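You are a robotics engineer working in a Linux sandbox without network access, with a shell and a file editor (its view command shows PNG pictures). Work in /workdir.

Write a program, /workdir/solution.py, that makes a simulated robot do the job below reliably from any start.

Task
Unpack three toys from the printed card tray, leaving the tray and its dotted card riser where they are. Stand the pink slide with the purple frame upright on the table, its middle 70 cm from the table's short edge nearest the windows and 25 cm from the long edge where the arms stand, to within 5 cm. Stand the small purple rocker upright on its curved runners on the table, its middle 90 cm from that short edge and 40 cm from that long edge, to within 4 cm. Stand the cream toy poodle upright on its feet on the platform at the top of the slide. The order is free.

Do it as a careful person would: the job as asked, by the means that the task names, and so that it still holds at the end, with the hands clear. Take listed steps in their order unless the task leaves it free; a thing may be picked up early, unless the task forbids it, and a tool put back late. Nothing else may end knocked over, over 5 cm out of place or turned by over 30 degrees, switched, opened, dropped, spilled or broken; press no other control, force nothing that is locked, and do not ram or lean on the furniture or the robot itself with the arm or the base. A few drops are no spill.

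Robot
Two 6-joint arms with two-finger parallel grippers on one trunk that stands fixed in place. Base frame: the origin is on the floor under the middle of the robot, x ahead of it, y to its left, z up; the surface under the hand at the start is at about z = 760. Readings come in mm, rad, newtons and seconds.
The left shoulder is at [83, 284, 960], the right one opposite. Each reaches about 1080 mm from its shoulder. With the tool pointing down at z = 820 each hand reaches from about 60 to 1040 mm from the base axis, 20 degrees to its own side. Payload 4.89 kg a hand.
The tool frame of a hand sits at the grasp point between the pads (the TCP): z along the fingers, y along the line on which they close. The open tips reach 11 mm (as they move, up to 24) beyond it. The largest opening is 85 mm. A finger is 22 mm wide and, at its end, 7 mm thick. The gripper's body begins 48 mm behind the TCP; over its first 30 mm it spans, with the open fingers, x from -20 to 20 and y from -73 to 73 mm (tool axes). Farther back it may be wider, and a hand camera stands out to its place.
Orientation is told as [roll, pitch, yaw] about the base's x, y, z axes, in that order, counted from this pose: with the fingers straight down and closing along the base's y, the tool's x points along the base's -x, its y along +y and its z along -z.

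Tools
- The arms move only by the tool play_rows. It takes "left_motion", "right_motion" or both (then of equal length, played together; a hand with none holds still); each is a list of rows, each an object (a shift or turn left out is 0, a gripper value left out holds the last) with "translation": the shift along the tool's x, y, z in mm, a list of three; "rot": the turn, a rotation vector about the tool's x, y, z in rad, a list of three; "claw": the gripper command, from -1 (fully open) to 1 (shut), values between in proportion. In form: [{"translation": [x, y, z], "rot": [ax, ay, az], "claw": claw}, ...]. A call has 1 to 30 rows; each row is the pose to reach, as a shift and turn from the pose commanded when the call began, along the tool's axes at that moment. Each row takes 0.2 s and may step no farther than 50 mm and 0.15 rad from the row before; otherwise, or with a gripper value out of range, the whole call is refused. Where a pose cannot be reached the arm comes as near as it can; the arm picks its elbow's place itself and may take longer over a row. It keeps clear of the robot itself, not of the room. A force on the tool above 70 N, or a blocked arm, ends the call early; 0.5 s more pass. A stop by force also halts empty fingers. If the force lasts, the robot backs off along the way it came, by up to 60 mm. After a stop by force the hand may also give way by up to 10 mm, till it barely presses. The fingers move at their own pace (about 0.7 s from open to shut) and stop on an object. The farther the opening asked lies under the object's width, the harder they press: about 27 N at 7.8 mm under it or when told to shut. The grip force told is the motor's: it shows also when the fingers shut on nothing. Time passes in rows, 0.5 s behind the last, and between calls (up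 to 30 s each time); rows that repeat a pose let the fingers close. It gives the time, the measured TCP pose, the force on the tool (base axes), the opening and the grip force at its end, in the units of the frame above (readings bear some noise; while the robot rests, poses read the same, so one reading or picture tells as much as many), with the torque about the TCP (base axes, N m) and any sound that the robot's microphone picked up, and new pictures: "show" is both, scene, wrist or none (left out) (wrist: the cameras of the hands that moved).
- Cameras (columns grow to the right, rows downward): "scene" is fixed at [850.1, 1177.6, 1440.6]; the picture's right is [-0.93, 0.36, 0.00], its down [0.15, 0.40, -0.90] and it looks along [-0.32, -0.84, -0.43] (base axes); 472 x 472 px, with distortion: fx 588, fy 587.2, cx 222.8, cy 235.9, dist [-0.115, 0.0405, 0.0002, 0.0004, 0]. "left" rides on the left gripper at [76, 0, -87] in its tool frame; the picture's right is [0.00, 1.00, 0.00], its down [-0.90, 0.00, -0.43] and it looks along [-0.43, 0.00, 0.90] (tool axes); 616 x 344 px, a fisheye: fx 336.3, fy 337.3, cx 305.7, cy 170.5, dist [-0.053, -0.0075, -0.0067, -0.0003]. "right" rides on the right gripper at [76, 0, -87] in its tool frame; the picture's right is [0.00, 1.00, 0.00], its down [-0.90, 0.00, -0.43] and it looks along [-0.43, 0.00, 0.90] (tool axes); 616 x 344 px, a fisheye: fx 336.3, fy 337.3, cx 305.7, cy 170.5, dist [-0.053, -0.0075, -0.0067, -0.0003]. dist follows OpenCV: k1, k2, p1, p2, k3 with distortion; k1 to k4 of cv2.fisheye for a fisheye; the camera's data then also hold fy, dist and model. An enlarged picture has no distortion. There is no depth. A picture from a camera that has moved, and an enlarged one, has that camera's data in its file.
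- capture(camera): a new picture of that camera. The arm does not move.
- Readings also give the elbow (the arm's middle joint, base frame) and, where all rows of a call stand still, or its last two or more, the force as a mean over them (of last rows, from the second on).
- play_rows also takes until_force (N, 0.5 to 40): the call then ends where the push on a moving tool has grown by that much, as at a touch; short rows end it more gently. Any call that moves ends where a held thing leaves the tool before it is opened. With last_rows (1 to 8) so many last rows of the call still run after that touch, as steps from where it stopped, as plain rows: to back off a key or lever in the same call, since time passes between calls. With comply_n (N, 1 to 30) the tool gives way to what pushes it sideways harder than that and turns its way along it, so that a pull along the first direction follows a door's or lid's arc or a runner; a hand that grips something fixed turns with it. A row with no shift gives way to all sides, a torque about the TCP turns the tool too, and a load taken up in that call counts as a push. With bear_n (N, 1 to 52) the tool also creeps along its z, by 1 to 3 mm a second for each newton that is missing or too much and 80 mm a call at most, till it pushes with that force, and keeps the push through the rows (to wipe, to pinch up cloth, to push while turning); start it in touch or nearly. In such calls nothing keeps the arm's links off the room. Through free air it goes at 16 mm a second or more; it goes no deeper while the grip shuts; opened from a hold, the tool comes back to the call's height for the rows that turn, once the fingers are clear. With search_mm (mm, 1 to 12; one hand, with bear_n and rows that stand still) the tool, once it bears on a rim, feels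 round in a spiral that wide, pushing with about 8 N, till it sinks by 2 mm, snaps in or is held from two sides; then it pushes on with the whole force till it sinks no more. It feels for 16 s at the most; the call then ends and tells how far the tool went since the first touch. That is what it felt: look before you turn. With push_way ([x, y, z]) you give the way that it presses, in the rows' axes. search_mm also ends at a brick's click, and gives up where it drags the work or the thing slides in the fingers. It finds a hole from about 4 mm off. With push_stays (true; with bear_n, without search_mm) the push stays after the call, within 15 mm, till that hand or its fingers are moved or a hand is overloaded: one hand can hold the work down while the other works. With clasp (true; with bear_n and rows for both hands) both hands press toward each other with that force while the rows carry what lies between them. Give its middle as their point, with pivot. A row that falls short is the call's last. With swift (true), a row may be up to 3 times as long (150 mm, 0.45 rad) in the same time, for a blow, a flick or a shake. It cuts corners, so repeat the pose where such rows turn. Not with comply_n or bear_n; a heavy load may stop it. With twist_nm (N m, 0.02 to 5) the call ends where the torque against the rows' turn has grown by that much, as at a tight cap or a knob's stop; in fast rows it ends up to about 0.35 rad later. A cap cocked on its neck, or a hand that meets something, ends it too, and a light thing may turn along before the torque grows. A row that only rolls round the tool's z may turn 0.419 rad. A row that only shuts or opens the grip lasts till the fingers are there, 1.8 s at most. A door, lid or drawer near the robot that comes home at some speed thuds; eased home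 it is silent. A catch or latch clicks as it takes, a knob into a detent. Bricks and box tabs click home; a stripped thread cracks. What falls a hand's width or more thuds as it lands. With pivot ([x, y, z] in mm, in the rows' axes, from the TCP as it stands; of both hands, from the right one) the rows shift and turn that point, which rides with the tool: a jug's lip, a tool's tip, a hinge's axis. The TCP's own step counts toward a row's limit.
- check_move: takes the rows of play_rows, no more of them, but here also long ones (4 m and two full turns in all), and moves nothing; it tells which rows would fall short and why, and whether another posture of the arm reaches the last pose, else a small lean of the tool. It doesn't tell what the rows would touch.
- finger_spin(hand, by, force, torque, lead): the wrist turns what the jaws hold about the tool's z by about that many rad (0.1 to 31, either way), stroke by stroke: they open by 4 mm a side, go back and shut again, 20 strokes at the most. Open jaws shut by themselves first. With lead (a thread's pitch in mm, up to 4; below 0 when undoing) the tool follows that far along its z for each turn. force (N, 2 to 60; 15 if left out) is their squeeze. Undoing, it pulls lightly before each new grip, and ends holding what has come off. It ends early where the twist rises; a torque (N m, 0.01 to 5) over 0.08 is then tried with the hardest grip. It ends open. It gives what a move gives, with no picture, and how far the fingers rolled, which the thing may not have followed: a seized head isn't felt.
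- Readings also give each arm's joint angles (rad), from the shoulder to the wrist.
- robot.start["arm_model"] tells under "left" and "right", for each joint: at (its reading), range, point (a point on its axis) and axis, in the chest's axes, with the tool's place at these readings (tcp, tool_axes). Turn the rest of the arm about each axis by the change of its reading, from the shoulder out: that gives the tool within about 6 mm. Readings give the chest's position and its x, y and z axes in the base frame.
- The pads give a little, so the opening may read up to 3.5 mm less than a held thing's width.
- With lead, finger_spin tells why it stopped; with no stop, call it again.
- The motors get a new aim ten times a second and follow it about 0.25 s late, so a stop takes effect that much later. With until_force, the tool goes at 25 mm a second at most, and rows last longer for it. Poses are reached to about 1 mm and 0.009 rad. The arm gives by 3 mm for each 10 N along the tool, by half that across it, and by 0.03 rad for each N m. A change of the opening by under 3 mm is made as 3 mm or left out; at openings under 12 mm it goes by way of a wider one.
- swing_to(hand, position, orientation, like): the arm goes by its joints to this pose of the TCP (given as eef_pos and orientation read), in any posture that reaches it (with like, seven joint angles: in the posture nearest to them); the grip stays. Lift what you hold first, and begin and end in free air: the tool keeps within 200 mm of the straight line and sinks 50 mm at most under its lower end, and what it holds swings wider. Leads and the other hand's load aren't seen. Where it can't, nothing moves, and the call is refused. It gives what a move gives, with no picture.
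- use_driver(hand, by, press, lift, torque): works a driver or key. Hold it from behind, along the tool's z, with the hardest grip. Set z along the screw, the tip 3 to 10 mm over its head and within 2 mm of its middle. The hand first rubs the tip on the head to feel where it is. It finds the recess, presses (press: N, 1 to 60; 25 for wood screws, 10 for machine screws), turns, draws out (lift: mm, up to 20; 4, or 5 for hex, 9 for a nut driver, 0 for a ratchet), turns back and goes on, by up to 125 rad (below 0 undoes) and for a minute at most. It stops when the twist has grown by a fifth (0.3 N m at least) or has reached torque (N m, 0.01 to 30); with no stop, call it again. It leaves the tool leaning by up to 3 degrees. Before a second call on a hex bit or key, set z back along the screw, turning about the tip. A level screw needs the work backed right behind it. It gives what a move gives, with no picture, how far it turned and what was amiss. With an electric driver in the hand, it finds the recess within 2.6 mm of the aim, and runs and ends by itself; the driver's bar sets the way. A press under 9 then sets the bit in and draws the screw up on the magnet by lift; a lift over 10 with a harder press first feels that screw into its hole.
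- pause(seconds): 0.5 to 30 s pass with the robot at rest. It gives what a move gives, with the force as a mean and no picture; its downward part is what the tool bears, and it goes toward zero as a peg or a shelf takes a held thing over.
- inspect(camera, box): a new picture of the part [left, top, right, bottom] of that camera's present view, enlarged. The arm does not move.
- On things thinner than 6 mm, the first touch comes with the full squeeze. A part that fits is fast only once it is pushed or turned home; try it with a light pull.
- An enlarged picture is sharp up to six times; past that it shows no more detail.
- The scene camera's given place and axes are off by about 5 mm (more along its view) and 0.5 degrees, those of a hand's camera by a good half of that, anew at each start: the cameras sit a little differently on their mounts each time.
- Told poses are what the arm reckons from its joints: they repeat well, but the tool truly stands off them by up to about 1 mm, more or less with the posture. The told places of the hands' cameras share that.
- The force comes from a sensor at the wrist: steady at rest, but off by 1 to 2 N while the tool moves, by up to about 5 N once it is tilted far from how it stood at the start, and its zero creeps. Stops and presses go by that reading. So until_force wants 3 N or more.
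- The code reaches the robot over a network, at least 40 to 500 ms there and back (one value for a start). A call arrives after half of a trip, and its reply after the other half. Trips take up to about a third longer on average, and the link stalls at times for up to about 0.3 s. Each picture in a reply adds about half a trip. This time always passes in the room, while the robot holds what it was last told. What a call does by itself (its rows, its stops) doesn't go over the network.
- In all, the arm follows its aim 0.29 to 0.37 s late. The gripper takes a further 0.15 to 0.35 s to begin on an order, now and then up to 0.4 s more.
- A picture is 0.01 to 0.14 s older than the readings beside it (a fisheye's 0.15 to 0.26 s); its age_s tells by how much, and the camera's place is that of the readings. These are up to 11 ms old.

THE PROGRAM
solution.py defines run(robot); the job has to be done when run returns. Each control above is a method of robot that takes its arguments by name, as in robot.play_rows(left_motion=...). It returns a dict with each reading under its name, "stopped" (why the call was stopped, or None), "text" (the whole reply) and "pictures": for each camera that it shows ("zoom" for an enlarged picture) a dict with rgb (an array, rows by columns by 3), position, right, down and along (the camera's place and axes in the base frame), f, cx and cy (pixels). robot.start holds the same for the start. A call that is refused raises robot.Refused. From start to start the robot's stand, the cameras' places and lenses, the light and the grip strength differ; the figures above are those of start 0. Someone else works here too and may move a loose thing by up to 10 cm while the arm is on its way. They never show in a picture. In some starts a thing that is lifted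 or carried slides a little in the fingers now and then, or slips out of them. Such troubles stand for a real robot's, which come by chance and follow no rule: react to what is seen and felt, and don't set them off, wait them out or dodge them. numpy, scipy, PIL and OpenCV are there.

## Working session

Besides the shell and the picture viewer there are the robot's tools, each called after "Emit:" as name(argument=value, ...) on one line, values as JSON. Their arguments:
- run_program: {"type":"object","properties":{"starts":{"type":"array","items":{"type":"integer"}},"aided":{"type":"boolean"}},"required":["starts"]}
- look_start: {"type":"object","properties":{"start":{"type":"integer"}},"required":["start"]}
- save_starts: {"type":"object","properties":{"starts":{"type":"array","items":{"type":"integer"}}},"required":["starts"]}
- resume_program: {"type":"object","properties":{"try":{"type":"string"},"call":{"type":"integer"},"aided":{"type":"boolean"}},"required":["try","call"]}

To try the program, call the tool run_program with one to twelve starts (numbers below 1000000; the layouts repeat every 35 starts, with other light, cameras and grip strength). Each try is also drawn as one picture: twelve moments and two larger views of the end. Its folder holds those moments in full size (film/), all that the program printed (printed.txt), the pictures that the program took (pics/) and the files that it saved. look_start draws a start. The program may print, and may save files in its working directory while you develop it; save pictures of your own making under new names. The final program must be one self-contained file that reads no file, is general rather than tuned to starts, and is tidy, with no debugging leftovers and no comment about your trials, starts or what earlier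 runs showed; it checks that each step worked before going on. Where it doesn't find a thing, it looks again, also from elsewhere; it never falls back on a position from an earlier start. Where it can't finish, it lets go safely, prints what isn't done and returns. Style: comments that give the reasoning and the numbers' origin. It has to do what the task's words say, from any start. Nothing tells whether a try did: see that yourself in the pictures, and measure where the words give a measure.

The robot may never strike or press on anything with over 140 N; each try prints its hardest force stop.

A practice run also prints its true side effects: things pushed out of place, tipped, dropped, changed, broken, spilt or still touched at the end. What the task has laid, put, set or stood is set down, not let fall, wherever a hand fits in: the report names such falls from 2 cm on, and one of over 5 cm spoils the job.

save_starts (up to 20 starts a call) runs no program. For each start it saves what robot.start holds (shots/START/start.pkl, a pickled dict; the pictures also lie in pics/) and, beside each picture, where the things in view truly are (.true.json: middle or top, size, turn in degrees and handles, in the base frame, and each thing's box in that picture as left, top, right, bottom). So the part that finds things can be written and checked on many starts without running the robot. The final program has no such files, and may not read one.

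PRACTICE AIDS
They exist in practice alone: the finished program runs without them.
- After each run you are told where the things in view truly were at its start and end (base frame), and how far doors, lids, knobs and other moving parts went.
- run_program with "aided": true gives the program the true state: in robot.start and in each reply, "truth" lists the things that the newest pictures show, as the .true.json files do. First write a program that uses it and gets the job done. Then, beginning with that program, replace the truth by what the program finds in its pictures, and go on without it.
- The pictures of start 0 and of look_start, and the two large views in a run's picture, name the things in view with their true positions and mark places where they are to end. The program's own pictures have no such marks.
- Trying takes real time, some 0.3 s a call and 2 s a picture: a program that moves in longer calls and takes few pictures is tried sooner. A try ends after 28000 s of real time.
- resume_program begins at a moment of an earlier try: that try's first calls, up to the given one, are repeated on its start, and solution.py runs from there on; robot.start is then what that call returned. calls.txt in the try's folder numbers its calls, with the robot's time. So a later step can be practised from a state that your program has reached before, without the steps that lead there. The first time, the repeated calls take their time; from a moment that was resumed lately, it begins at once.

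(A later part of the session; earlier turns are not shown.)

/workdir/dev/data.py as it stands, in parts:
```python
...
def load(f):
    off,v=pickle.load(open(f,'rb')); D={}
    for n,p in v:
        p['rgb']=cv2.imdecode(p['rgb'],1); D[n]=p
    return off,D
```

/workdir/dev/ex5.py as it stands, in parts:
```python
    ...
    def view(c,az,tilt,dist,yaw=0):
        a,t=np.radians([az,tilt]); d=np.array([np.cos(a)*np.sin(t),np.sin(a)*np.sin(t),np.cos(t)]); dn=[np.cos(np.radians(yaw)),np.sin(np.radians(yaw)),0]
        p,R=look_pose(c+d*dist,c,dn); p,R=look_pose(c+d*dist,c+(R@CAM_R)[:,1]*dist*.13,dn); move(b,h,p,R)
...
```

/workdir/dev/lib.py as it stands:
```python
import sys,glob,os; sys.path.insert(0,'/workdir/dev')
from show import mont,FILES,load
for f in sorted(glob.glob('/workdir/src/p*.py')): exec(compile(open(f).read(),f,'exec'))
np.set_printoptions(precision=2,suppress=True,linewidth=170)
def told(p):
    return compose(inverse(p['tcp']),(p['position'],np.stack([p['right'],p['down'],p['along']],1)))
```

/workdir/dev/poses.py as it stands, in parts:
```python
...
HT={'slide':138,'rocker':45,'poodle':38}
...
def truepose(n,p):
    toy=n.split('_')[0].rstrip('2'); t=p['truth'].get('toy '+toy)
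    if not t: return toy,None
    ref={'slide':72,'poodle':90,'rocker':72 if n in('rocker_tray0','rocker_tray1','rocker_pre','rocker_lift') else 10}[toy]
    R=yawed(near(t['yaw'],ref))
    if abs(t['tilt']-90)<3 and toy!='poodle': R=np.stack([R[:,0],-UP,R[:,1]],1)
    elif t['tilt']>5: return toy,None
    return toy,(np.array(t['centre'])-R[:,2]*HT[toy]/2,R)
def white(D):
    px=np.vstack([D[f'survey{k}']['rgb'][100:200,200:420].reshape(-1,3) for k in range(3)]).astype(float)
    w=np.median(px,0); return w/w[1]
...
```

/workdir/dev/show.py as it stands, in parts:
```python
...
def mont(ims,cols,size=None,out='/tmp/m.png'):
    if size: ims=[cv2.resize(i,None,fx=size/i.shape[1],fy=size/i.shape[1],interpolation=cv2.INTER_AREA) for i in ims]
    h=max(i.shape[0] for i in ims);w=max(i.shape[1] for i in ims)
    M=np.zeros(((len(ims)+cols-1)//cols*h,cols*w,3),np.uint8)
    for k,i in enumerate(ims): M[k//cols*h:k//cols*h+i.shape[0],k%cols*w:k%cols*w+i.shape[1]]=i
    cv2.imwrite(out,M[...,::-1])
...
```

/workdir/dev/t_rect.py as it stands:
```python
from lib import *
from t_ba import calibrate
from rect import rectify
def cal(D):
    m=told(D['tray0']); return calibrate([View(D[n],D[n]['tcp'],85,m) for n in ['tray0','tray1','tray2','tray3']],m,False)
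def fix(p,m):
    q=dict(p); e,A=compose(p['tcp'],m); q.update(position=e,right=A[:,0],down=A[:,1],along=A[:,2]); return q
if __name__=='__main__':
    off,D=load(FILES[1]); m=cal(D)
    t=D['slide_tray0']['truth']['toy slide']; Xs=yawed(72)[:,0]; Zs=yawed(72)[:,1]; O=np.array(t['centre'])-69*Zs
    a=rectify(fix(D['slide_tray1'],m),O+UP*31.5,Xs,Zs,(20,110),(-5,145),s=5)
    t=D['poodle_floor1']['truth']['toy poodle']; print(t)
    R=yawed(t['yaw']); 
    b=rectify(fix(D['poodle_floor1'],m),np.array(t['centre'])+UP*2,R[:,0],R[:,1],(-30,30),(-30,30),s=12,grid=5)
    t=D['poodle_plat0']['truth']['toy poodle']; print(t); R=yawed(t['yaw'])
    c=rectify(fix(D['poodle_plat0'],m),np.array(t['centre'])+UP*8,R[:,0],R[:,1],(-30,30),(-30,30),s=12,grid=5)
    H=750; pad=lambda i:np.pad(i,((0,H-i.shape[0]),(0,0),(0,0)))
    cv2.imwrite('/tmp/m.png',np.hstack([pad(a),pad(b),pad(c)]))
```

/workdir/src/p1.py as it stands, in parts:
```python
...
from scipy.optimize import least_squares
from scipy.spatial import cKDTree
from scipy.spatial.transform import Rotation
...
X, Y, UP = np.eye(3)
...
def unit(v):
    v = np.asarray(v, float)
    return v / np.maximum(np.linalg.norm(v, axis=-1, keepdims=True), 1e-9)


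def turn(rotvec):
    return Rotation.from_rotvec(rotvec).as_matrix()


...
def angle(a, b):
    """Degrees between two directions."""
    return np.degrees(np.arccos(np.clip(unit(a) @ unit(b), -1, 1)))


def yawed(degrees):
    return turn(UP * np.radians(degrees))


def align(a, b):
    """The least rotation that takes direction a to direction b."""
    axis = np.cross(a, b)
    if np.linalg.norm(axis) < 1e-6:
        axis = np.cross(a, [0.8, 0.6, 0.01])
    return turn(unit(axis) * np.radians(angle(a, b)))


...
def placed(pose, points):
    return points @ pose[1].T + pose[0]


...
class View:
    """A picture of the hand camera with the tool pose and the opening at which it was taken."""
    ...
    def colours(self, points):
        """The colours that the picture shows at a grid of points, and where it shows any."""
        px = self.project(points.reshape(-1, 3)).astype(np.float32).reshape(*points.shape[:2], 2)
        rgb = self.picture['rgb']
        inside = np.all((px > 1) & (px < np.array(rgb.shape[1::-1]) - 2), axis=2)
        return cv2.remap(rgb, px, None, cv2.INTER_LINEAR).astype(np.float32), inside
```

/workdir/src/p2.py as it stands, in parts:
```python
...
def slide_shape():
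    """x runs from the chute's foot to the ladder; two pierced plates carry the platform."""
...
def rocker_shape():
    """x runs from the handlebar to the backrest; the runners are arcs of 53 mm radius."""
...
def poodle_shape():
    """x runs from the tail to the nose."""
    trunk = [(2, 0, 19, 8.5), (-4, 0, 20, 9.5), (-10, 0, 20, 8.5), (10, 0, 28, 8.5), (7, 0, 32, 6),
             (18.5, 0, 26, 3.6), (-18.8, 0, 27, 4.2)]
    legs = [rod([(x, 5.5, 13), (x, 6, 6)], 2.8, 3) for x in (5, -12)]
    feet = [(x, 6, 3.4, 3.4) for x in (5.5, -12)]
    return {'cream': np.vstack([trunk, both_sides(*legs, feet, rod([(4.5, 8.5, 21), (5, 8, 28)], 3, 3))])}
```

View /tmp/m.png

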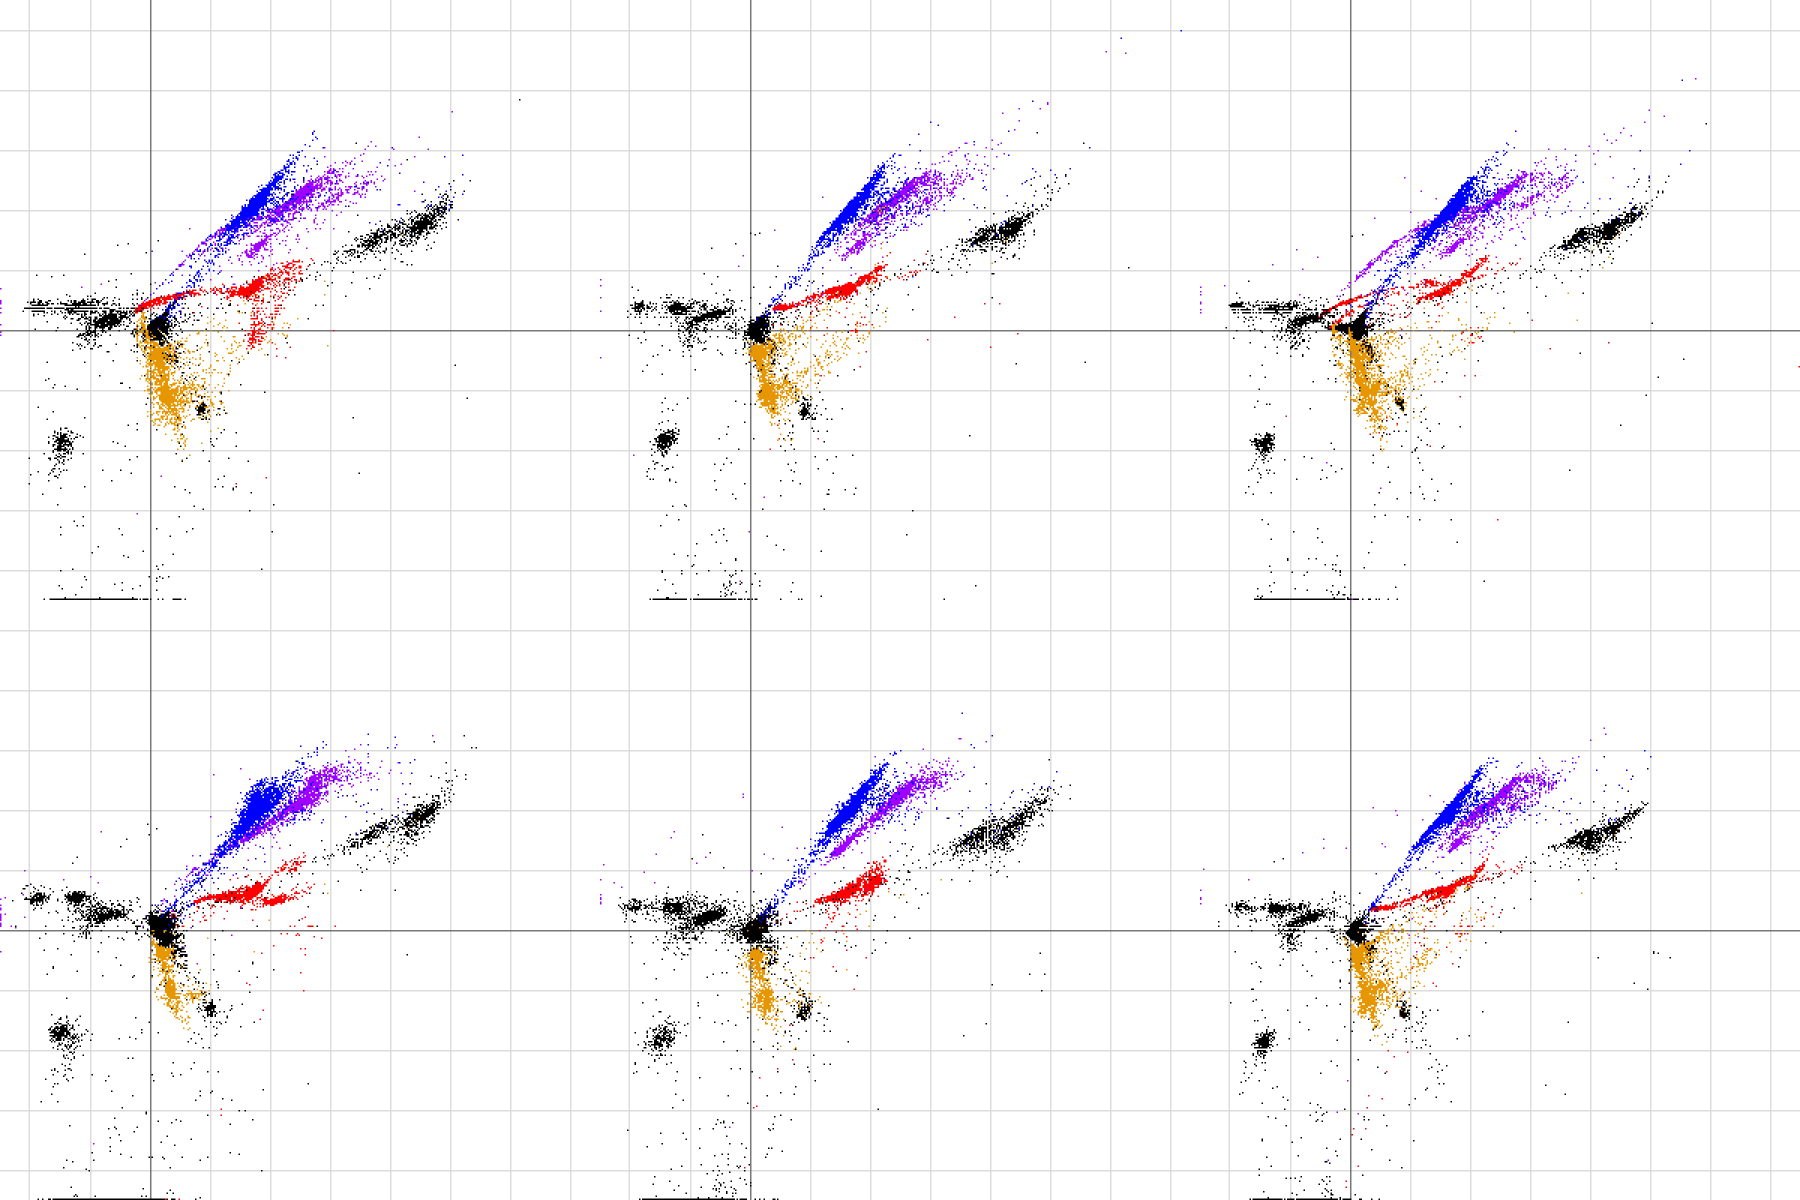

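```bash
cd /workdir && cat >> src/p2.py <<'E'


def gripper_boxes(width):
    """The gripper as boxes (middle, half sizes) in the tool frame, at an opening."""
    tip, w = fingertip(width), width / 2
    pair = [((-11, w, tip - 6), (11, w + 7, tip)),                 # the thin end of a finger
            ((-11, w, tip - 38), (11, w + 13, tip - 6)),           # the rest of the pad
            ((-14, w, tip - 52), (14, w + 33, tip - 36)),          # knuckle
            ((-20, max(w - 8, 8), -60), (20, max(w + 31, 60), tip - 46))]    # links
    boxes = pair + [((a[0], -b[1], a[2]), (b[0], -a[1], b[2])) for a, b in pair]
    boxes += [((-20, -66, -100), (20, 66, -48)),                   # palm
              ((-38, -40, -190), (38, 40, -78)),                   # body and flange
              ((38, -22, -118), (97, 22, -78)),                    # camera on its bracket
              ((-57, -21, -122), (-33, 21, -80))]                  # plug box opposite
    low, high = np.array(boxes, float).transpose(1, 0, 2)
    return (low + high) / 2, (high - low) / 2


def fingertip(width):
    """The fingers swing on links: their tips stand 11 mm beyond the TCP when open, 24 when shut."""
    return np.interp(width, [0, 30, 50, 65, 85], [24, 24, 22, 19, 11])


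CORNERS = np.array(list(itertools.product((-1, 1), repeat=3)))
E
cat > src/p3.py <<'E'


# ---------------------------------------------------------------- seeing

def chroma(rgb, white):
    """log(red/green) and log(blue/green) relative to the white table: free of shading and cast."""
    c = np.log((rgb + 4) / white)
    return c[..., 0] - c[..., 1], c[..., 2] - c[..., 1]


def colour_masks(rgb, white):
    """The bounds lie between the clusters that these materials form in the chroma plane."""
    u, v = chroma(rgb, white)
    lit = rgb.max(axis=-1) > 30
    bare = (np.abs(u) < 0.07) & (np.abs(v) < 0.06) & (rgb.min(axis=-1) > 70)
    # The poodle's tufts are only a little yellower than the table, so measure that right here.
    yellow = (np.median(v[bare]) if bare.mean() > 0.3 else 0) - v
    masks = {'purple': (u > 0.1) & (v > 0.14) & (v > 0.6 * u + 0.02),
             'pink': (u > 0.12) & (u < 0.58) & (v > 0.03) & (v <= 0.6 * u + 0.02),
             'red': (u >= 0.58) & (v > 0.15) & (v <= 0.6 * u),
             'green': (v < -0.42) & (u < 0.05),
             'cream': (u > -0.06) & (u < 0.4) & (v > -0.42) & (yellow > 0.04 - 0.4 * np.maximum(u - 0.1, 0))}
    return {name: mask & lit for name, mask in masks.items()}


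def disc(radius):
    return cv2.getStructuringElement(cv2.MORPH_ELLIPSE, (2 * int(radius + 0.5) + 1,) * 2)


class Patch:
    """The part of a view round a point, redrawn through a stereographic lens aimed at that point.

    Such a lens shows every ball as a circle, however near it is and whichever lens took the view.
    """
    SIZE = 200

    def __init__(self, view, middle, radius, white):
        self.view, self.eye = view, view.eye
        self.distance = np.linalg.norm(middle - self.eye)
        self.axes = align(view.axes[:, 2], unit(middle - self.eye)) @ view.axes
        self.focal = self.SIZE / 2 / np.tan(np.arcsin(min(radius / self.distance, 0.93)) / 2)
        self.scale = self.focal / 2 / self.distance               # pixels per mm at the middle
        fine = np.stack(np.meshgrid(*[np.arange(2 * self.SIZE) / 2 - 0.25] * 2), axis=2)
        rgb, inside = view.colours(self.eye + self.rays(fine))
        self.rgb = cv2.GaussianBlur(cv2.resize(rgb, None, fx=0.5, fy=0.5, interpolation=cv2.INTER_AREA), (0, 0), 0.6)
        self.hidden = ~inside[::2, ::2] | self.fingers()
        self.masks = {c: m & inside[::2, ::2] for c, m in colour_masks(self.rgb, white).items()}

    def rays(self, pixels):
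        t = (pixels - self.SIZE / 2) / self.focal
        t2 = np.sum(t * t, axis=-1, keepdims=True)
        return np.concatenate([2 * t, 1 - t2], axis=-1) / (1 + t2) @ self.axes.T

    def project(self, points):
        """Pixels, and pixels per mm there."""
        p = (points - self.eye) @ self.axes
        scale = self.focal / np.maximum(np.linalg.norm(p, axis=-1) + p[..., 2], 1)
        return p[..., :2] * scale[..., None] + self.SIZE / 2, scale

    def draw(self, balls, grow=0.0):
        image = np.zeros((self.SIZE, self.SIZE), np.uint8)
        pixels, scale = self.project(balls[:, :3])
        near = np.abs(pixels - self.SIZE / 2).max(axis=1) < self.SIZE
        for (x, y), r in zip(pixels[near], ((balls[:, 3] + grow) * scale)[near]):
            cv2.circle(image, (int(4 * x), int(4 * y)), int(4 * r), 1, -1, shift=2)
        return image > 0

    def fingers(self):
        image = np.zeros((self.SIZE, self.SIZE), np.uint8)
        for middle, half in list(zip(*gripper_boxes(self.view.width)))[:8]:
            pixels = self.project(placed(self.view.tool, middle + CORNERS * (half + 1.5)))[0]
            cv2.fillConvexPoly(image, cv2.convexHull(np.clip(pixels, -3000, 3000).astype(np.int32)), 1)
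        return image > 0


class Silhouette:
    """What one patch tells of one thing: where its colours are, and where it cannot be."""

    def __init__(self, patch, thing, others, keep=None):
        self.patch, self.thing = patch, thing
        in_front = np.linalg.norm(others[:, :3] - patch.eye, axis=1) < patch.distance - 5
        # Burnt-out highlights have no colour, so they tell as little as what is covered.
        unknown = patch.hidden | patch.draw(others[in_front], 2) | (patch.rgb.min(axis=2) > 235)
        self.seen = np.zeros_like(unknown)
        self.outlines = {}
        for colour in thing.parts:
            mask = patch.masks[colour].astype(np.uint8)
            mask = cv2.morphologyEx(mask, cv2.MORPH_OPEN, disc(thing.thinnest / 2 * patch.scale)) > 0
            if keep is not None:
                mask &= keep
            self.seen |= mask
            rim = np.argwhere(mask & (cv2.erode(mask.astype(np.uint8), disc(1)) == 0))[:, ::-1]
            self.outlines[colour] = rim[::len(rim) // 160 + 1].astype(float)
        allowed = (self.seen | unknown).astype(np.uint8)
        self.depth = (cv2.distanceTransform(1 - allowed, cv2.DIST_L2, 5).clip(0.5, 500)
                      - cv2.distanceTransform(allowed, cv2.DIST_L2, 5).clip(0.5, 500))
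        self.field = np.dstack([self.depth, *np.gradient(cv2.GaussianBlur(self.depth, (0, 0), 1))[::-1]])

    def misfits(self, pose, every=1):
        """Two lists of (mm, model point, direction in which moving that point makes it worse):
        balls that stick out of the allowed area, and outline points that no ball reaches."""
        patch, out, short = self.patch, [], []
        for colour, balls in self.thing.parts.items():
            balls = balls[::every]
            points = placed(pose, balls[:, :3])
            pixels, scale = patch.project(points)
            f = cv2.remap(self.field, pixels[None].astype(np.float32), None, cv2.INTER_LINEAR,
                          borderMode=cv2.BORDER_REPLICATE)[0]
            out.append((f[:, 0] / scale + balls[:, 3], points, unit(f[:, 1:])))
            rim = self.outlines[colour][::every]
            if len(rim):
                gaps = cdist(rim, pixels) - balls[:, 3] * scale
                k = gaps.argmin(axis=1)
                short.append(((gaps[np.arange(len(k)), k] + 0.5) / scale[k], points[k], unit(pixels[k] - rim)))
        for terms in filter(None, (out, short)):
            mm, points, n = map(np.concatenate, zip(*terms))
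            p = (points - patch.eye) @ patch.axes
            r = np.linalg.norm(p, axis=1)
            way = np.c_[n, 0 * r] - (np.sum(n * p[:, :2], axis=1) / (r + p[:, 2]))[:, None] * (p / r[:, None] + UP)
            yield np.maximum(mm, 0), points, way @ patch.axes.T


def refine(silhouettes, pose, scales, freedom=np.eye(6), pivot=None, every=1):
    """Robust Gauss-Newton on the misfits, one step per scale (mm) from which a misfit counts as
    something else's.  The columns of freedom are the allowed (shift, turn about the pivot).
    Returns the pose and its cost: 0 is perfect, 1 means that one of the two lists fails wholly."""
    thing = silhouettes[0].thing
    for scale in (*scales, None):
        centre = placed(pose, thing.middle) if pivot is None else pivot
        H, g, cost = np.diag([1, 1, 1] + [thing.radius ** 2 / 4] * 3) * 2e-3, np.zeros(6), 0
        for s in silhouettes:
            for mm, points, way in s.misfits(pose, every):
                ratio = (mm / (scale or scales[-1])) ** 2
                cost += np.mean(ratio / (1 + ratio)) / len(silhouettes)
                J = np.c_[way, np.cross(points - centre, way)]
                weight = (mm > 0) / (1 + ratio) ** 2 / len(mm)
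                H += J.T @ (J * weight[:, None])
                g += J.T @ (mm * weight)
        if scale is None:
            return pose, cost
        step = -1.5 * freedom @ np.linalg.solve(freedom.T @ H @ freedom, freedom.T @ g)
        R = turn(step[3:])
        pose = centre + step[:3] + R @ (pose[0] - centre), R @ pose[1]


def crossing(eyes, rays):
    """The point nearest to some rays."""
    across = np.eye(3) - rays[:, :, None] * rays[:, None, :]
    return np.linalg.solve(across.sum(axis=0), np.einsum('nij,nj->i', across, eyes))


def search(silhouettes, centre):
    """The best pose whatever way up the thing lies, with its balls' mean near centre."""
    thing = silhouettes[0].thing
    turns = np.concatenate([[yawed(a) @ align(down, -UP) for down in thing.rests for a in range(0, 360, 12)],
                            Rotation.random(500, random_state=0).as_matrix()])
    mean = thing.balls[:, :3].mean(axis=0)
    rough = np.zeros(len(turns))
    for s, (colour, balls) in itertools.product(silhouettes, thing.parts.items()):
        balls, rim = balls[::len(balls) // 50 + 1], s.outlines[colour][::4]
        pixels, scale = s.patch.project(centre + (balls[:, :3] - mean) @ turns.transpose(0, 2, 1))
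        x, y = np.clip(pixels, 0, Patch.SIZE - 1).astype(int).transpose(2, 0, 1)
        rough += np.clip(s.depth[y, x] / scale + balls[:, 3], 0, thing.radius / 4).mean(axis=1)
        if len(rim):
            gaps = np.linalg.norm(pixels[:, None] - rim[None, :, None], axis=3) / scale[:, None] - balls[:, 3]
            rough += np.clip(gaps.min(axis=2), 0, thing.radius / 4).mean(axis=1)
    starts = []
    for R in turns[np.argsort(rough)]:
        if all(np.trace(R.T @ other) < 2.7 for other in starts):          # over 30 degrees apart
            starts.append(R)
            if len(starts) == 24:
                break
    wide = thing.radius / 4
    fits = [refine(silhouettes, (centre - R @ mean, R), np.geomspace(wide, 3, 10), every=len(thing.balls) // 300 + 1)
            for R in starts]
    fits = [refine(silhouettes, pose, FINE) for pose, _ in sorted(fits, key=lambda f: f[1])[:5]]
    return min(fits, key=lambda f: f[1])


FINE = [4, 4, 3, 3, 3, 2, 2, 2, 2, 2, 2, 2]
E
sed -i 's/^from scipy.spatial import cKDTree/from scipy.spatial import ConvexHull\nfrom scipy.spatial.distance import cdist/' src/p1.py
cat > src/p25.py <<'E'


class Thing:
    """A shape with what follows from it: its size and the ways it can rest."""

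    def __init__(self, name, parts, thinnest, weight_at):
        self.name, self.parts, self.thinnest = name, parts, thinnest
        self.balls = np.vstack(list(parts.values()))
        centres, radii = self.balls[:, :3], self.balls[:, 3:]
        self.middle = ((centres - radii).min(axis=0) + (centres + radii).max(axis=0)) / 2
        self.radius = (np.linalg.norm(centres - self.middle, axis=1) + radii[:, 0]).max()
        self.weight_at = np.array(weight_at, float)
        self.rests = [-UP, Y, -Y, UP, X, -X]
E
cd dev && cat > t_fit.py <<'E'
from poses import *
import time
TH={'slide':Thing('slide',slide_shape(),3,(48,0,65)),'rocker':Thing('rocker',rocker_shape(),1.5,(0,0,20)),'poodle':Thing('poodle',poodle_shape(),4,(0,0,21))}
NONE=np.zeros((0,4))
def overlay(s,pose):
    p=s.patch; im=np.clip(p.rgb,0,255).astype(np.uint8); im=cv2.resize(im,None,fx=2,fy=2)
    for m,c in ((s.seen,(0,255,0)),(p.hidden,(0,0,255)),(p.draw(np.c_[placed(pose,s.thing.balls[:,:3]),s.thing.balls[:,3]]),(255,255,0))):
        cs,_=cv2.findContours(cv2.resize(m.astype(np.uint8),None,fx=2,fy=2),cv2.RETR_LIST,cv2.CHAIN_APPROX_NONE); cv2.drawContours(im,cs,-1,c,1)
    return im
def blob(p,th):
    m=p.masks[list(th.parts)[0]].astype(np.uint8); m=cv2.morphologyEx(m,cv2.MORPH_OPEN,disc(th.thinnest/2*p.scale*(1.5 if th.name=='poodle' else 1)))
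    n,lab,st,cen=cv2.connectedComponentsWithStats(cv2.dilate(m,disc(2)))
    sc=st[1:,4]*np.exp(-(np.linalg.norm(cen[1:]-100,axis=1)/50)**2); k=1+sc.argmax(); return cen[k]
if __name__=='__main__':
  toy=sys.argv[1]; th=TH[toy]; ims=[]
  for f in FILES:
    off,D=load(f); m=cal(D); w=white(D)
    for n in D:
        if not(n.startswith(toy) and n.endswith('0')): continue
        t=D[n]['truth'].get('toy '+toy)
        if not t: continue
        c=np.array(t['centre']); t0=time.time()
        P=[Patch(View(D[k],D[k]['tcp'],D[k]['width'],m),c+[4,-5,6],th.radius*1.35+10,w) for k in (n,n[:-1]+'1')]
        S=[Silhouette(p,th,NONE) for p in P]
        cc=crossing(np.array([p.eye for p in P]),np.array([p.rays(blob(p,th)) for p in P]))
        cc=cc if toy!='slide' else cc
        pose,cost=search(S,cc); R=pose[1]
        print(f[14:25],n[len(toy):],'cost %.3f'%cost,'err',(placed(pose,UP*HT[toy]/2)-c).round(1),'tilt %.0f/%d'%(angle(R[:,2],UP),t['tilt']),'yaw %.0f/%d'%(np.degrees(np.arctan2(R[1,0],R[0,0])),t['yaw']),'pitch %.0f'%(90-angle(R[:,0],UP)),'%.1fs'%(time.time()-t0))
        ims+=[overlay(s,pose) for s in S]
  mont(ims[:48],8,240)
E
python3 t_fit.py slide
```

```text
008_start2/ _tray0 cost 0.266 err [  48.4 -195.8  303.8] tilt 136/90 yaw 89/72 pitch 36 0.5s
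008_start2/ _table0 cost 0.331 err [ 2.2 -0.6  6.7] tilt 1/0 yaw 72/72 pitch 0 0.4s
009_start11 _tray0 cost 0.475 err [0.  0.4 5.4] tilt 90/90 yaw 72/72 pitch -2 0.4s
009_start11 _table0 cost 0.343 err [2.2 0.3 3.9] tilt 2/0 yaw 73/72 pitch 1 0.5s
009_start13 _tray0 cost 0.227 err [   3.8 -144.5  322.5] tilt 117/90 yaw -20/72 pitch -4 0.4s
009_start13 _table0 cost 0.282 err [-2.5 -0.2  5. ] tilt 1/0 yaw 70/72 pitch -1 0.4s
009_start2/ _tray0 cost 0.237 err [  43.2 -190.1  304.4] tilt 138/90 yaw 84/72 pitch 37 0.4s
009_start2/ _table0 cost 0.755 err [ 34.8  87.9 -29.1] tilt 39/0 yaw -110/70 pitch 39 0.4s
009_start4/ _tray0 cost 0.216 err [   8.2 -139.6  319.8] tilt 118/90 yaw -24/72 pitch -7 0.5s
009_start4/ _table0 cost 0.355 err [-1.  -0.1  4.5] tilt 88/90 yaw 60/59 pitch -1 0.4s
009_start5/ _tray0 cost 0.191 err [  69.9 -157.5  347.9] tilt 88/90 yaw 179/72 pitch -58 0.4s
009_start5/ _table0 cost 0.265 err [ 0.4 -2.3  5.2] tilt 81/90 yaw 66/65 pitch -1 0.4s
009_start7/ _tray0 cost 0.275 err [  67.4 -176.7  365.6] tilt 81/90 yaw 118/72 pitch -42 0.5s
009_start7/ _table0 cost 0.257 err [-2.3 -1.1  5.6] tilt 2/0 yaw 72/73 pitch -2 0.4s
```

View /tmp/m.png

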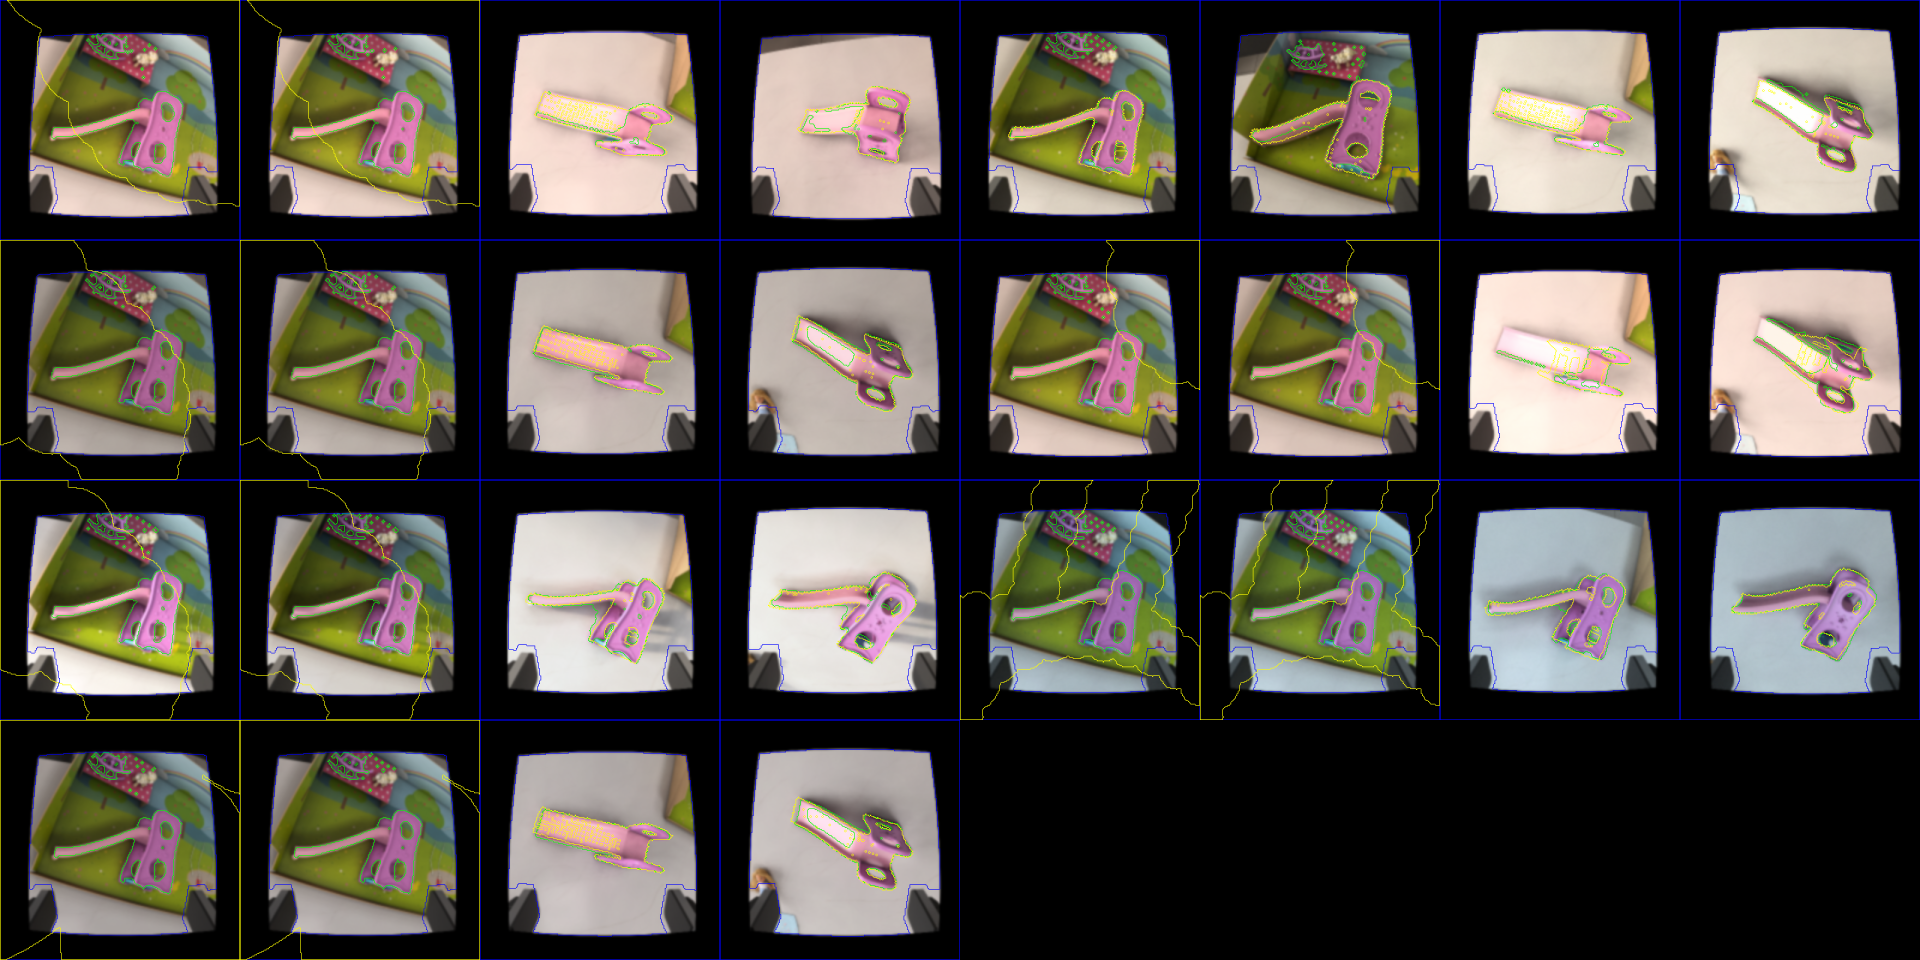

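```bash
cd /workdir && python3 - <<'E'
s=open('src/p3.py').read()
s=s.replace("""    masks = {'purple': (u > 0.1) & (v > 0.14) & (v > 0.6 * u + 0.02),
             'pink': (u > 0.12) & (u < 0.58) & (v > 0.03) & (v <= 0.6 * u + 0.02),""","""    # Blur and glow spread a colour past its edge; the edge is where it has fallen to half.
    strong = u + v > 0.5 * cv2.dilate(np.minimum(u + v, 0.9), disc(3))
    masks = {'purple': (u > 0.1) & (v > 0.14) & (v > 0.6 * u + 0.02) & strong,
             'pink': (u > 0.1) & (u < 0.58) & (v > 0.03) & (v <= 0.6 * u + 0.02) & strong,""")
s=s.replace("SIZE = 200","SIZE = 256").replace("mean = thing.balls[:, :3].mean(axis=0)","mean = thing.parts[thing.colour][:, :3].mean(axis=0)")
open('src/p3.py','w').write(s)
s=open('src/p25.py').read()
s=s.replace("        self.balls =","        self.colour = next(iter(parts))\n        self.balls =")
open('src/p25.py','w').write(s)
s=open('dev/t_fit.py').read()
s=s.replace("cen[1:]-100,axis=1)/50","cen[1:]-128,axis=1)/64").replace("for k in (n,n[:-1]+'1')]","for k in ((n,n[:-1]+'1') if 'tray' not in n else (n,'tray1','tray3'))]").replace("*1.35+10","*1.2+12").replace("for s in S]\n  mont(ims[:48],8,240)","for s in S[:2]]\n  mont(ims[:40],8,240)")
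s=s.replace("fx=2,fy=2","fx=1,fy=1").replace("print(f[14:25],n[len(toy):],'cost %.3f'","print(f[18:25],n[len(toy):],'c %.2f'").replace(",'%.1fs'%(time.time()-t0)","")
open('dev/t_fit.py','w').write(s)
E
cd dev; python3 t_fit.py slide; python3 t_fit.py rocker; cp /tmp/m.png /tmp/m1.png;  python3 t_fit.py poodle
```

```text
start2/ _tray0 c 0.36 err [1.1 1.3 1.3] tilt 88/90 yaw 72/72 pitch -1
start2/ _table0 c 0.32 err [ 2.5 -0.1  7.9] tilt 1/0 yaw 72/72 pitch -1
start11 _tray0 c 0.37 err [0.1 0.9 3.9] tilt 90/90 yaw 72/72 pitch -2
start11 _table0 c 0.36 err [1.8 0.7 2.4] tilt 1/0 yaw 72/72 pitch 1
start13 _tray0 c 0.37 err [-0.8 -0.1  3.4] tilt 90/90 yaw 72/72 pitch -2
start13 _table0 c 0.26 err [-1.9 -0.5  3.3] tilt 0/0 yaw 71/72 pitch 0
start2/ _tray0 c 0.38 err [-0.4  0.3  3.4] tilt 90/90 yaw 72/72 pitch -2
start2/ _table0 c 0.46 err [1.2 1.4 0.1] tilt 2/0 yaw 70/70 pitch 2
start4/ _tray0 c 0.39 err [-0.7  0.4  3.8] tilt 90/90 yaw 72/72 pitch -2
start4/ _table0 c 0.31 err [0.4 2.1 1.8] tilt 85/90 yaw 59/59 pitch -4
start5/ _tray0 c 0.37 err [0.7 0.4 2.8] tilt 90/90 yaw 72/72 pitch -1
start5/ _table0 c 0.26 err [ 0.5 -0.3  4. ] tilt 84/90 yaw 65/65 pitch -2
start7/ _tray0 c 0.40 err [-2.   0.7  1.3] tilt 90/90 yaw 72/72 pitch -2
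start7/ _table0 c 0.23 err [-1.8 -0.7  3.4] tilt 1/0 yaw 73/73 pitch -1
start2/ _tray0 c 0.16 err [ 1.2 -0.2  1.4] tilt 90/89 yaw 72/72 pitch 2
start2/ _table0 c 0.15 err [ 2. -1.  3.] tilt 175/176 yaw 72/72 pitch -5
start11 _tray0 c 0.19 err [ 0.4 -1.3  2.2] tilt 89/89 yaw 72/72 pitch 2
start11 _side0 c 0.25 err [ 0.3 -0.6  0.8] tilt 90/89 yaw 9/10 pitch 1
start11 _table0 c 0.17 err [ 0.1 -0.9 -0.9] tilt 3/4 yaw 10/10 pitch -3
start13 _tray0 c 0.16 err [ 0.1 -1.4  4.1] tilt 89/89 yaw 72/72 pitch -0
start13 _side0 c 0.20 err [-0.6 -1.1  1.8] tilt 89/89 yaw 10/10 pitch -1
start13 _table0 c 0.15 err [-0.5 -0.4  0.5] tilt 2/4 yaw 10/10 pitch -2
start2/ _tray0 c 0.16 err [ 0.1 -0.5  2.8] tilt 89/89 yaw 72/72 pitch -0
start2/ _side0 c 0.23 err [-0.3 -0.7  0.7] tilt 90/89 yaw 9/10 pitch -0
start2/ _table0 c 0.17 err [-1.8 -0.7  1.2] tilt 5/4 yaw -170/11 pitch 2
start4/ _tray0 c 0.32 err [4.3 0.1 1.2] tilt 86/89 yaw 72/71 pitch 2
start4/ _side0 c 0.23 err [-0.8 -0.4  1. ] tilt 90/89 yaw 9/9 pitch -1
start4/ _table0 c 0.19 err [-2.5  0.6  0.6] tilt 8/4 yaw -170/10 pitch 5
start5/ _tray0 c 0.21 err [ 1.3 -0.4  2.5] tilt 88/89 yaw 72/72 pitch 1
start5/ _side0 c 0.20 err [ 0.8 -0.8 -1.1] tilt 89/89 yaw 9/9 pitch 0
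start5/ _table0 c 0.14 err [-0.1 -1.3 -1.9] tilt 3/4 yaw -170/10 pitch 3
start7/ _tray0 c 0.18 err [-0.  -0.3  2.5] tilt 88/89 yaw 72/72 pitch 1
start7/ _side0 c 0.20 err [-0.1  0.7  0.8] tilt 89/89 yaw 9/9 pitch 0
start7/ _table0 c 0.14 err [-2.6  0.2  0.9] tilt 5/4 yaw -170/10 pitch 5
start2/ _tray0 c 0.36 err [ 0.7  2.  -2.7] tilt 9/0 yaw 99/-80 pitch -9
start2/ _plat0 c 0.59 err [ 14.2 -24.5  58. ] tilt 92/0 yaw -10/-113 pitch 68
start2/ _floor0 c 0.45 err [0.5 0.1 0.3] tilt 83/96 yaw 102/-77 pitch 7
start11 _tray0 c 0.32 err [-0.3 -0.1  0.6] tilt 9/0 yaw 98/-80 pitch -8
start11 _plat0 c 0.49 err [ 1.2 -0.8  3.1] tilt 79/0 yaw -142/-108 pitch -73
start11 _floor0 c 0.43 err [ 1.   0.7 -0.5] tilt 94/96 yaw 117/-59 pitch 9
start13 _tray0 c 0.26 err [-0.1 -1.1  2.3] tilt 7/0 yaw 100/-80 pitch -7
start13 _plat0 c 0.44 err [ 1.6 -3.2  8.1] tilt 38/0 yaw -101/-108 pitch -37
start13 _floor0 c 0.38 err [ 0.2 -0.7  1.1] tilt 97/96 yaw 121/-60 pitch 14
start2/ _tray0 c 0.42 err [-0.2 -0.8  0.6] tilt 7/0 yaw 99/-80 pitch -6
start2/ _plat0 c 0.47 err [ 1.8 -1.7  4.3] tilt 39/0 yaw -101/-112 pitch -39
start2/ _floor0 c 0.41 err [ 0.8 -1.   0.3] tilt 98/96 yaw 138/-48 pitch 22
start4/ _tray0 c 0.35 err [1.3 1.2 0.8] tilt 6/0 yaw 101/-81 pitch -5
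start4/ _plat0 c 0.61 err [-11.3  -0.1 -18.7] tilt 54/96 yaw 144/-180 pitch 12
start5/ _tray0 c 0.19 err [ 1.4 -0.2  1.6] tilt 7/0 yaw 99/-80 pitch -7
start5/ _plat0 c 0.52 err [ 1.2 -0.5  0.3] tilt 93/96 yaw 95/-87 pitch 9
start7/ _tray0 c 0.25 err [-0.2 -1.   1.6] tilt 5/0 yaw 101/-80 pitch -5
start7/ _plat0 c 0.46 err [1.1 1.6 2.5] tilt 20/0 yaw 72/-106 pitch -20
start7/ _floor0 c 0.34 err [-0.1  1.4  0.4] tilt 102/96 yaw 119/-64 pitch 18
```

```bash
cd /workdir && python3 -c "
import cv2; im=cv2.imread('/tmp/m.png'); cv2.imwrite('/tmp/m.png',im[:720])"
```

```text
(no output)
```

View /tmp/m.png

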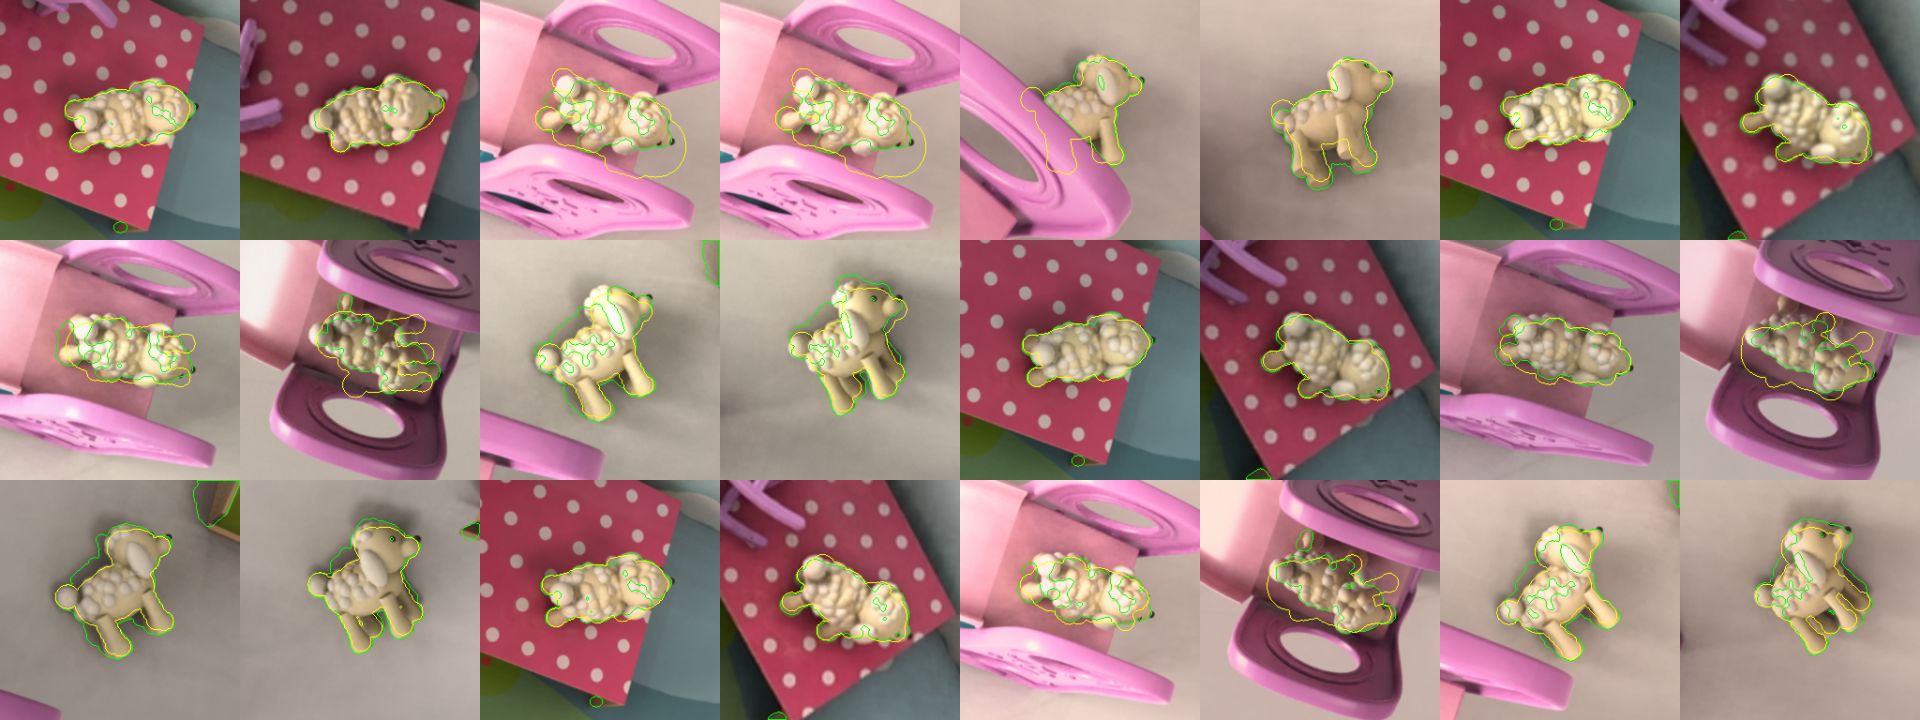

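```bash
cd /workdir && python3 - <<'E'
s=open('src/p3.py').read()
a=s.index("    bare = ("); b=s.index("    # Blur and glow")
s=s[:a]+s[b:]
s=s.replace("""             'cream': (u > -0.06) & (u < 0.4) & (v > -0.42) & (yellow > 0.04 - 0.4 * np.maximum(u - 0.1, 0))}""",
"""             'cream': (u > -0.06) & (u < 0.4) & (v > -0.42) & (v < -0.12 + 0.45 * np.maximum(u - 0.12, 0)),
             'pale': (u > -0.09) & (u < 0.24) & (v > -0.42) & (v < 0.06)}""")
s=s.replace('''class Patch:''','''def morph(mask, operation, radius):
    return cv2.morphologyEx(mask.astype(np.uint8), operation, disc(radius)) > 0


def fleece(rgb, masks, scale):
    """The poodle's tufts are as white as the table, but bumpy, and joined to its cream body."""
    shade = cv2.GaussianBlur(np.log(rgb.sum(axis=2) + 30), (0, 0), 0.3 * scale + 0.3)
    bumpy = np.hypot(*np.gradient(shade)) * scale > 0.045                      # per mm
    body = morph(masks['cream'], cv2.MORPH_OPEN, 1.2 * scale)
    pale = masks['pale'] | masks['cream']
    whole = morph(body | (bumpy & pale & morph(body, cv2.MORPH_DILATE, 9 * scale)), cv2.MORPH_CLOSE, 3 * scale)
    whole = morph(whole & pale, cv2.MORPH_OPEN, 1.5 * scale)
    labels = cv2.connectedComponents(whole.astype(np.uint8))[1]
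    return whole & np.isin(labels, labels[body])


class Patch:''')
s=s.replace("""colour_masks(self.rgb, white).items()}
""","""colour_masks(self.rgb, white).items()}
        self.masks['fleece'] = fleece(self.rgb, self.masks, self.scale)
""")
s=s.replace("""            mask = patch.masks[colour].astype(np.uint8)
            mask = cv2.morphologyEx(mask, cv2.MORPH_OPEN, disc(thing.thinnest / 2 * patch.scale)) > 0
""","""            mask = morph(patch.masks[colour], cv2.MORPH_OPEN, thing.thinnest / 2 * patch.scale)
""")
open('src/p3.py','w').write(s)
s=open('src/p2.py').read().replace("{'cream': np","{'fleece': np"); open('src/p2.py','w').write(s)
s=open('dev/t_fit.py').read()
s=s.replace("S=[Silhouette(p,th,NONE) for p in P]","""O=NONE; sp=truepose('slide_table0',D[n])[1] if toy=='poodle' else None
        if sp is not None and 'tray' not in n:
            b=TH['slide'].parts['purple']; O=np.c_[placed(sp,b[:,:3]),b[:,3]]
        if np.linalg.norm(P[0].eye-P[1].eye)<5: continue
        S=[Silhouette(p,th,O) for p in P]""")
open('dev/t_fit.py','w').write(s)
E
cd dev; python3 t_fit.py poodle
```

```text
start2/ _tray0 c 0.28 err [ 1.   1.2 -0.7] tilt 5/0 yaw 99/-80 pitch -5
start2/ _floor0 c 0.35 err [-3.   4.2 -6.7] tilt 94/96 yaw 62/-77 pitch -13
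start11 _tray0 c 0.28 err [-0.2 -0.3  1.1] tilt 7/0 yaw 100/-80 pitch -7
start11 _plat0 c 0.28 err [ 0.6 -0.2  5. ] tilt 15/0 yaw 69/-108 pitch -14
start11 _floor0 c 0.50 err [-1.6 -0.2  1.5] tilt 66/96 yaw 63/-59 pitch 0
start13 _tray0 c 0.25 err [-0.1 -1.4  2.6] tilt 6/0 yaw 99/-80 pitch -6
start13 _plat0 c 0.30 err [ 0.1 -1.3  5. ] tilt 10/0 yaw 71/-108 pitch -10
start13 _floor0 c 0.59 err [-3.5  0.2  0.1] tilt 74/96 yaw 64/-60 pitch -5
start2/ _tray0 c 0.32 err [ 0.  -0.8  1.3] tilt 7/0 yaw 99/-80 pitch -7
start2/ _plat0 c 0.28 err [0.6 0.  4.5] tilt 11/0 yaw 67/-112 pitch -11
start2/ _floor0 c 0.53 err [-3.4 -2.8 -7.1] tilt 86/96 yaw -90/-48 pitch -3
start4/ _tray0 c 0.33 err [0.9 1.1 0.4] tilt 5/0 yaw 101/-81 pitch -4
start4/ _plat0 c 0.57 err [ -5.9  -0.9 -12.4] tilt 76/96 yaw -12/-180 pitch -59
start5/ _tray0 c 0.20 err [1.4 0.  1. ] tilt 7/0 yaw 99/-80 pitch -7
start5/ _plat0 c 0.62 err [ 5.7 -5.4  0.3] tilt 92/96 yaw 28/-87 pitch 21
start7/ _tray0 c 0.26 err [-0.3 -0.9  1.2] tilt 4/0 yaw 100/-80 pitch -4
start7/ _plat0 c 0.29 err [0.3 0.6 5. ] tilt 12/0 yaw 73/-106 pitch -12
start7/ _floor0 c 0.61 err [-3.2  1.6 -0.7] tilt 83/96 yaw 64/-64 pitch 1
```

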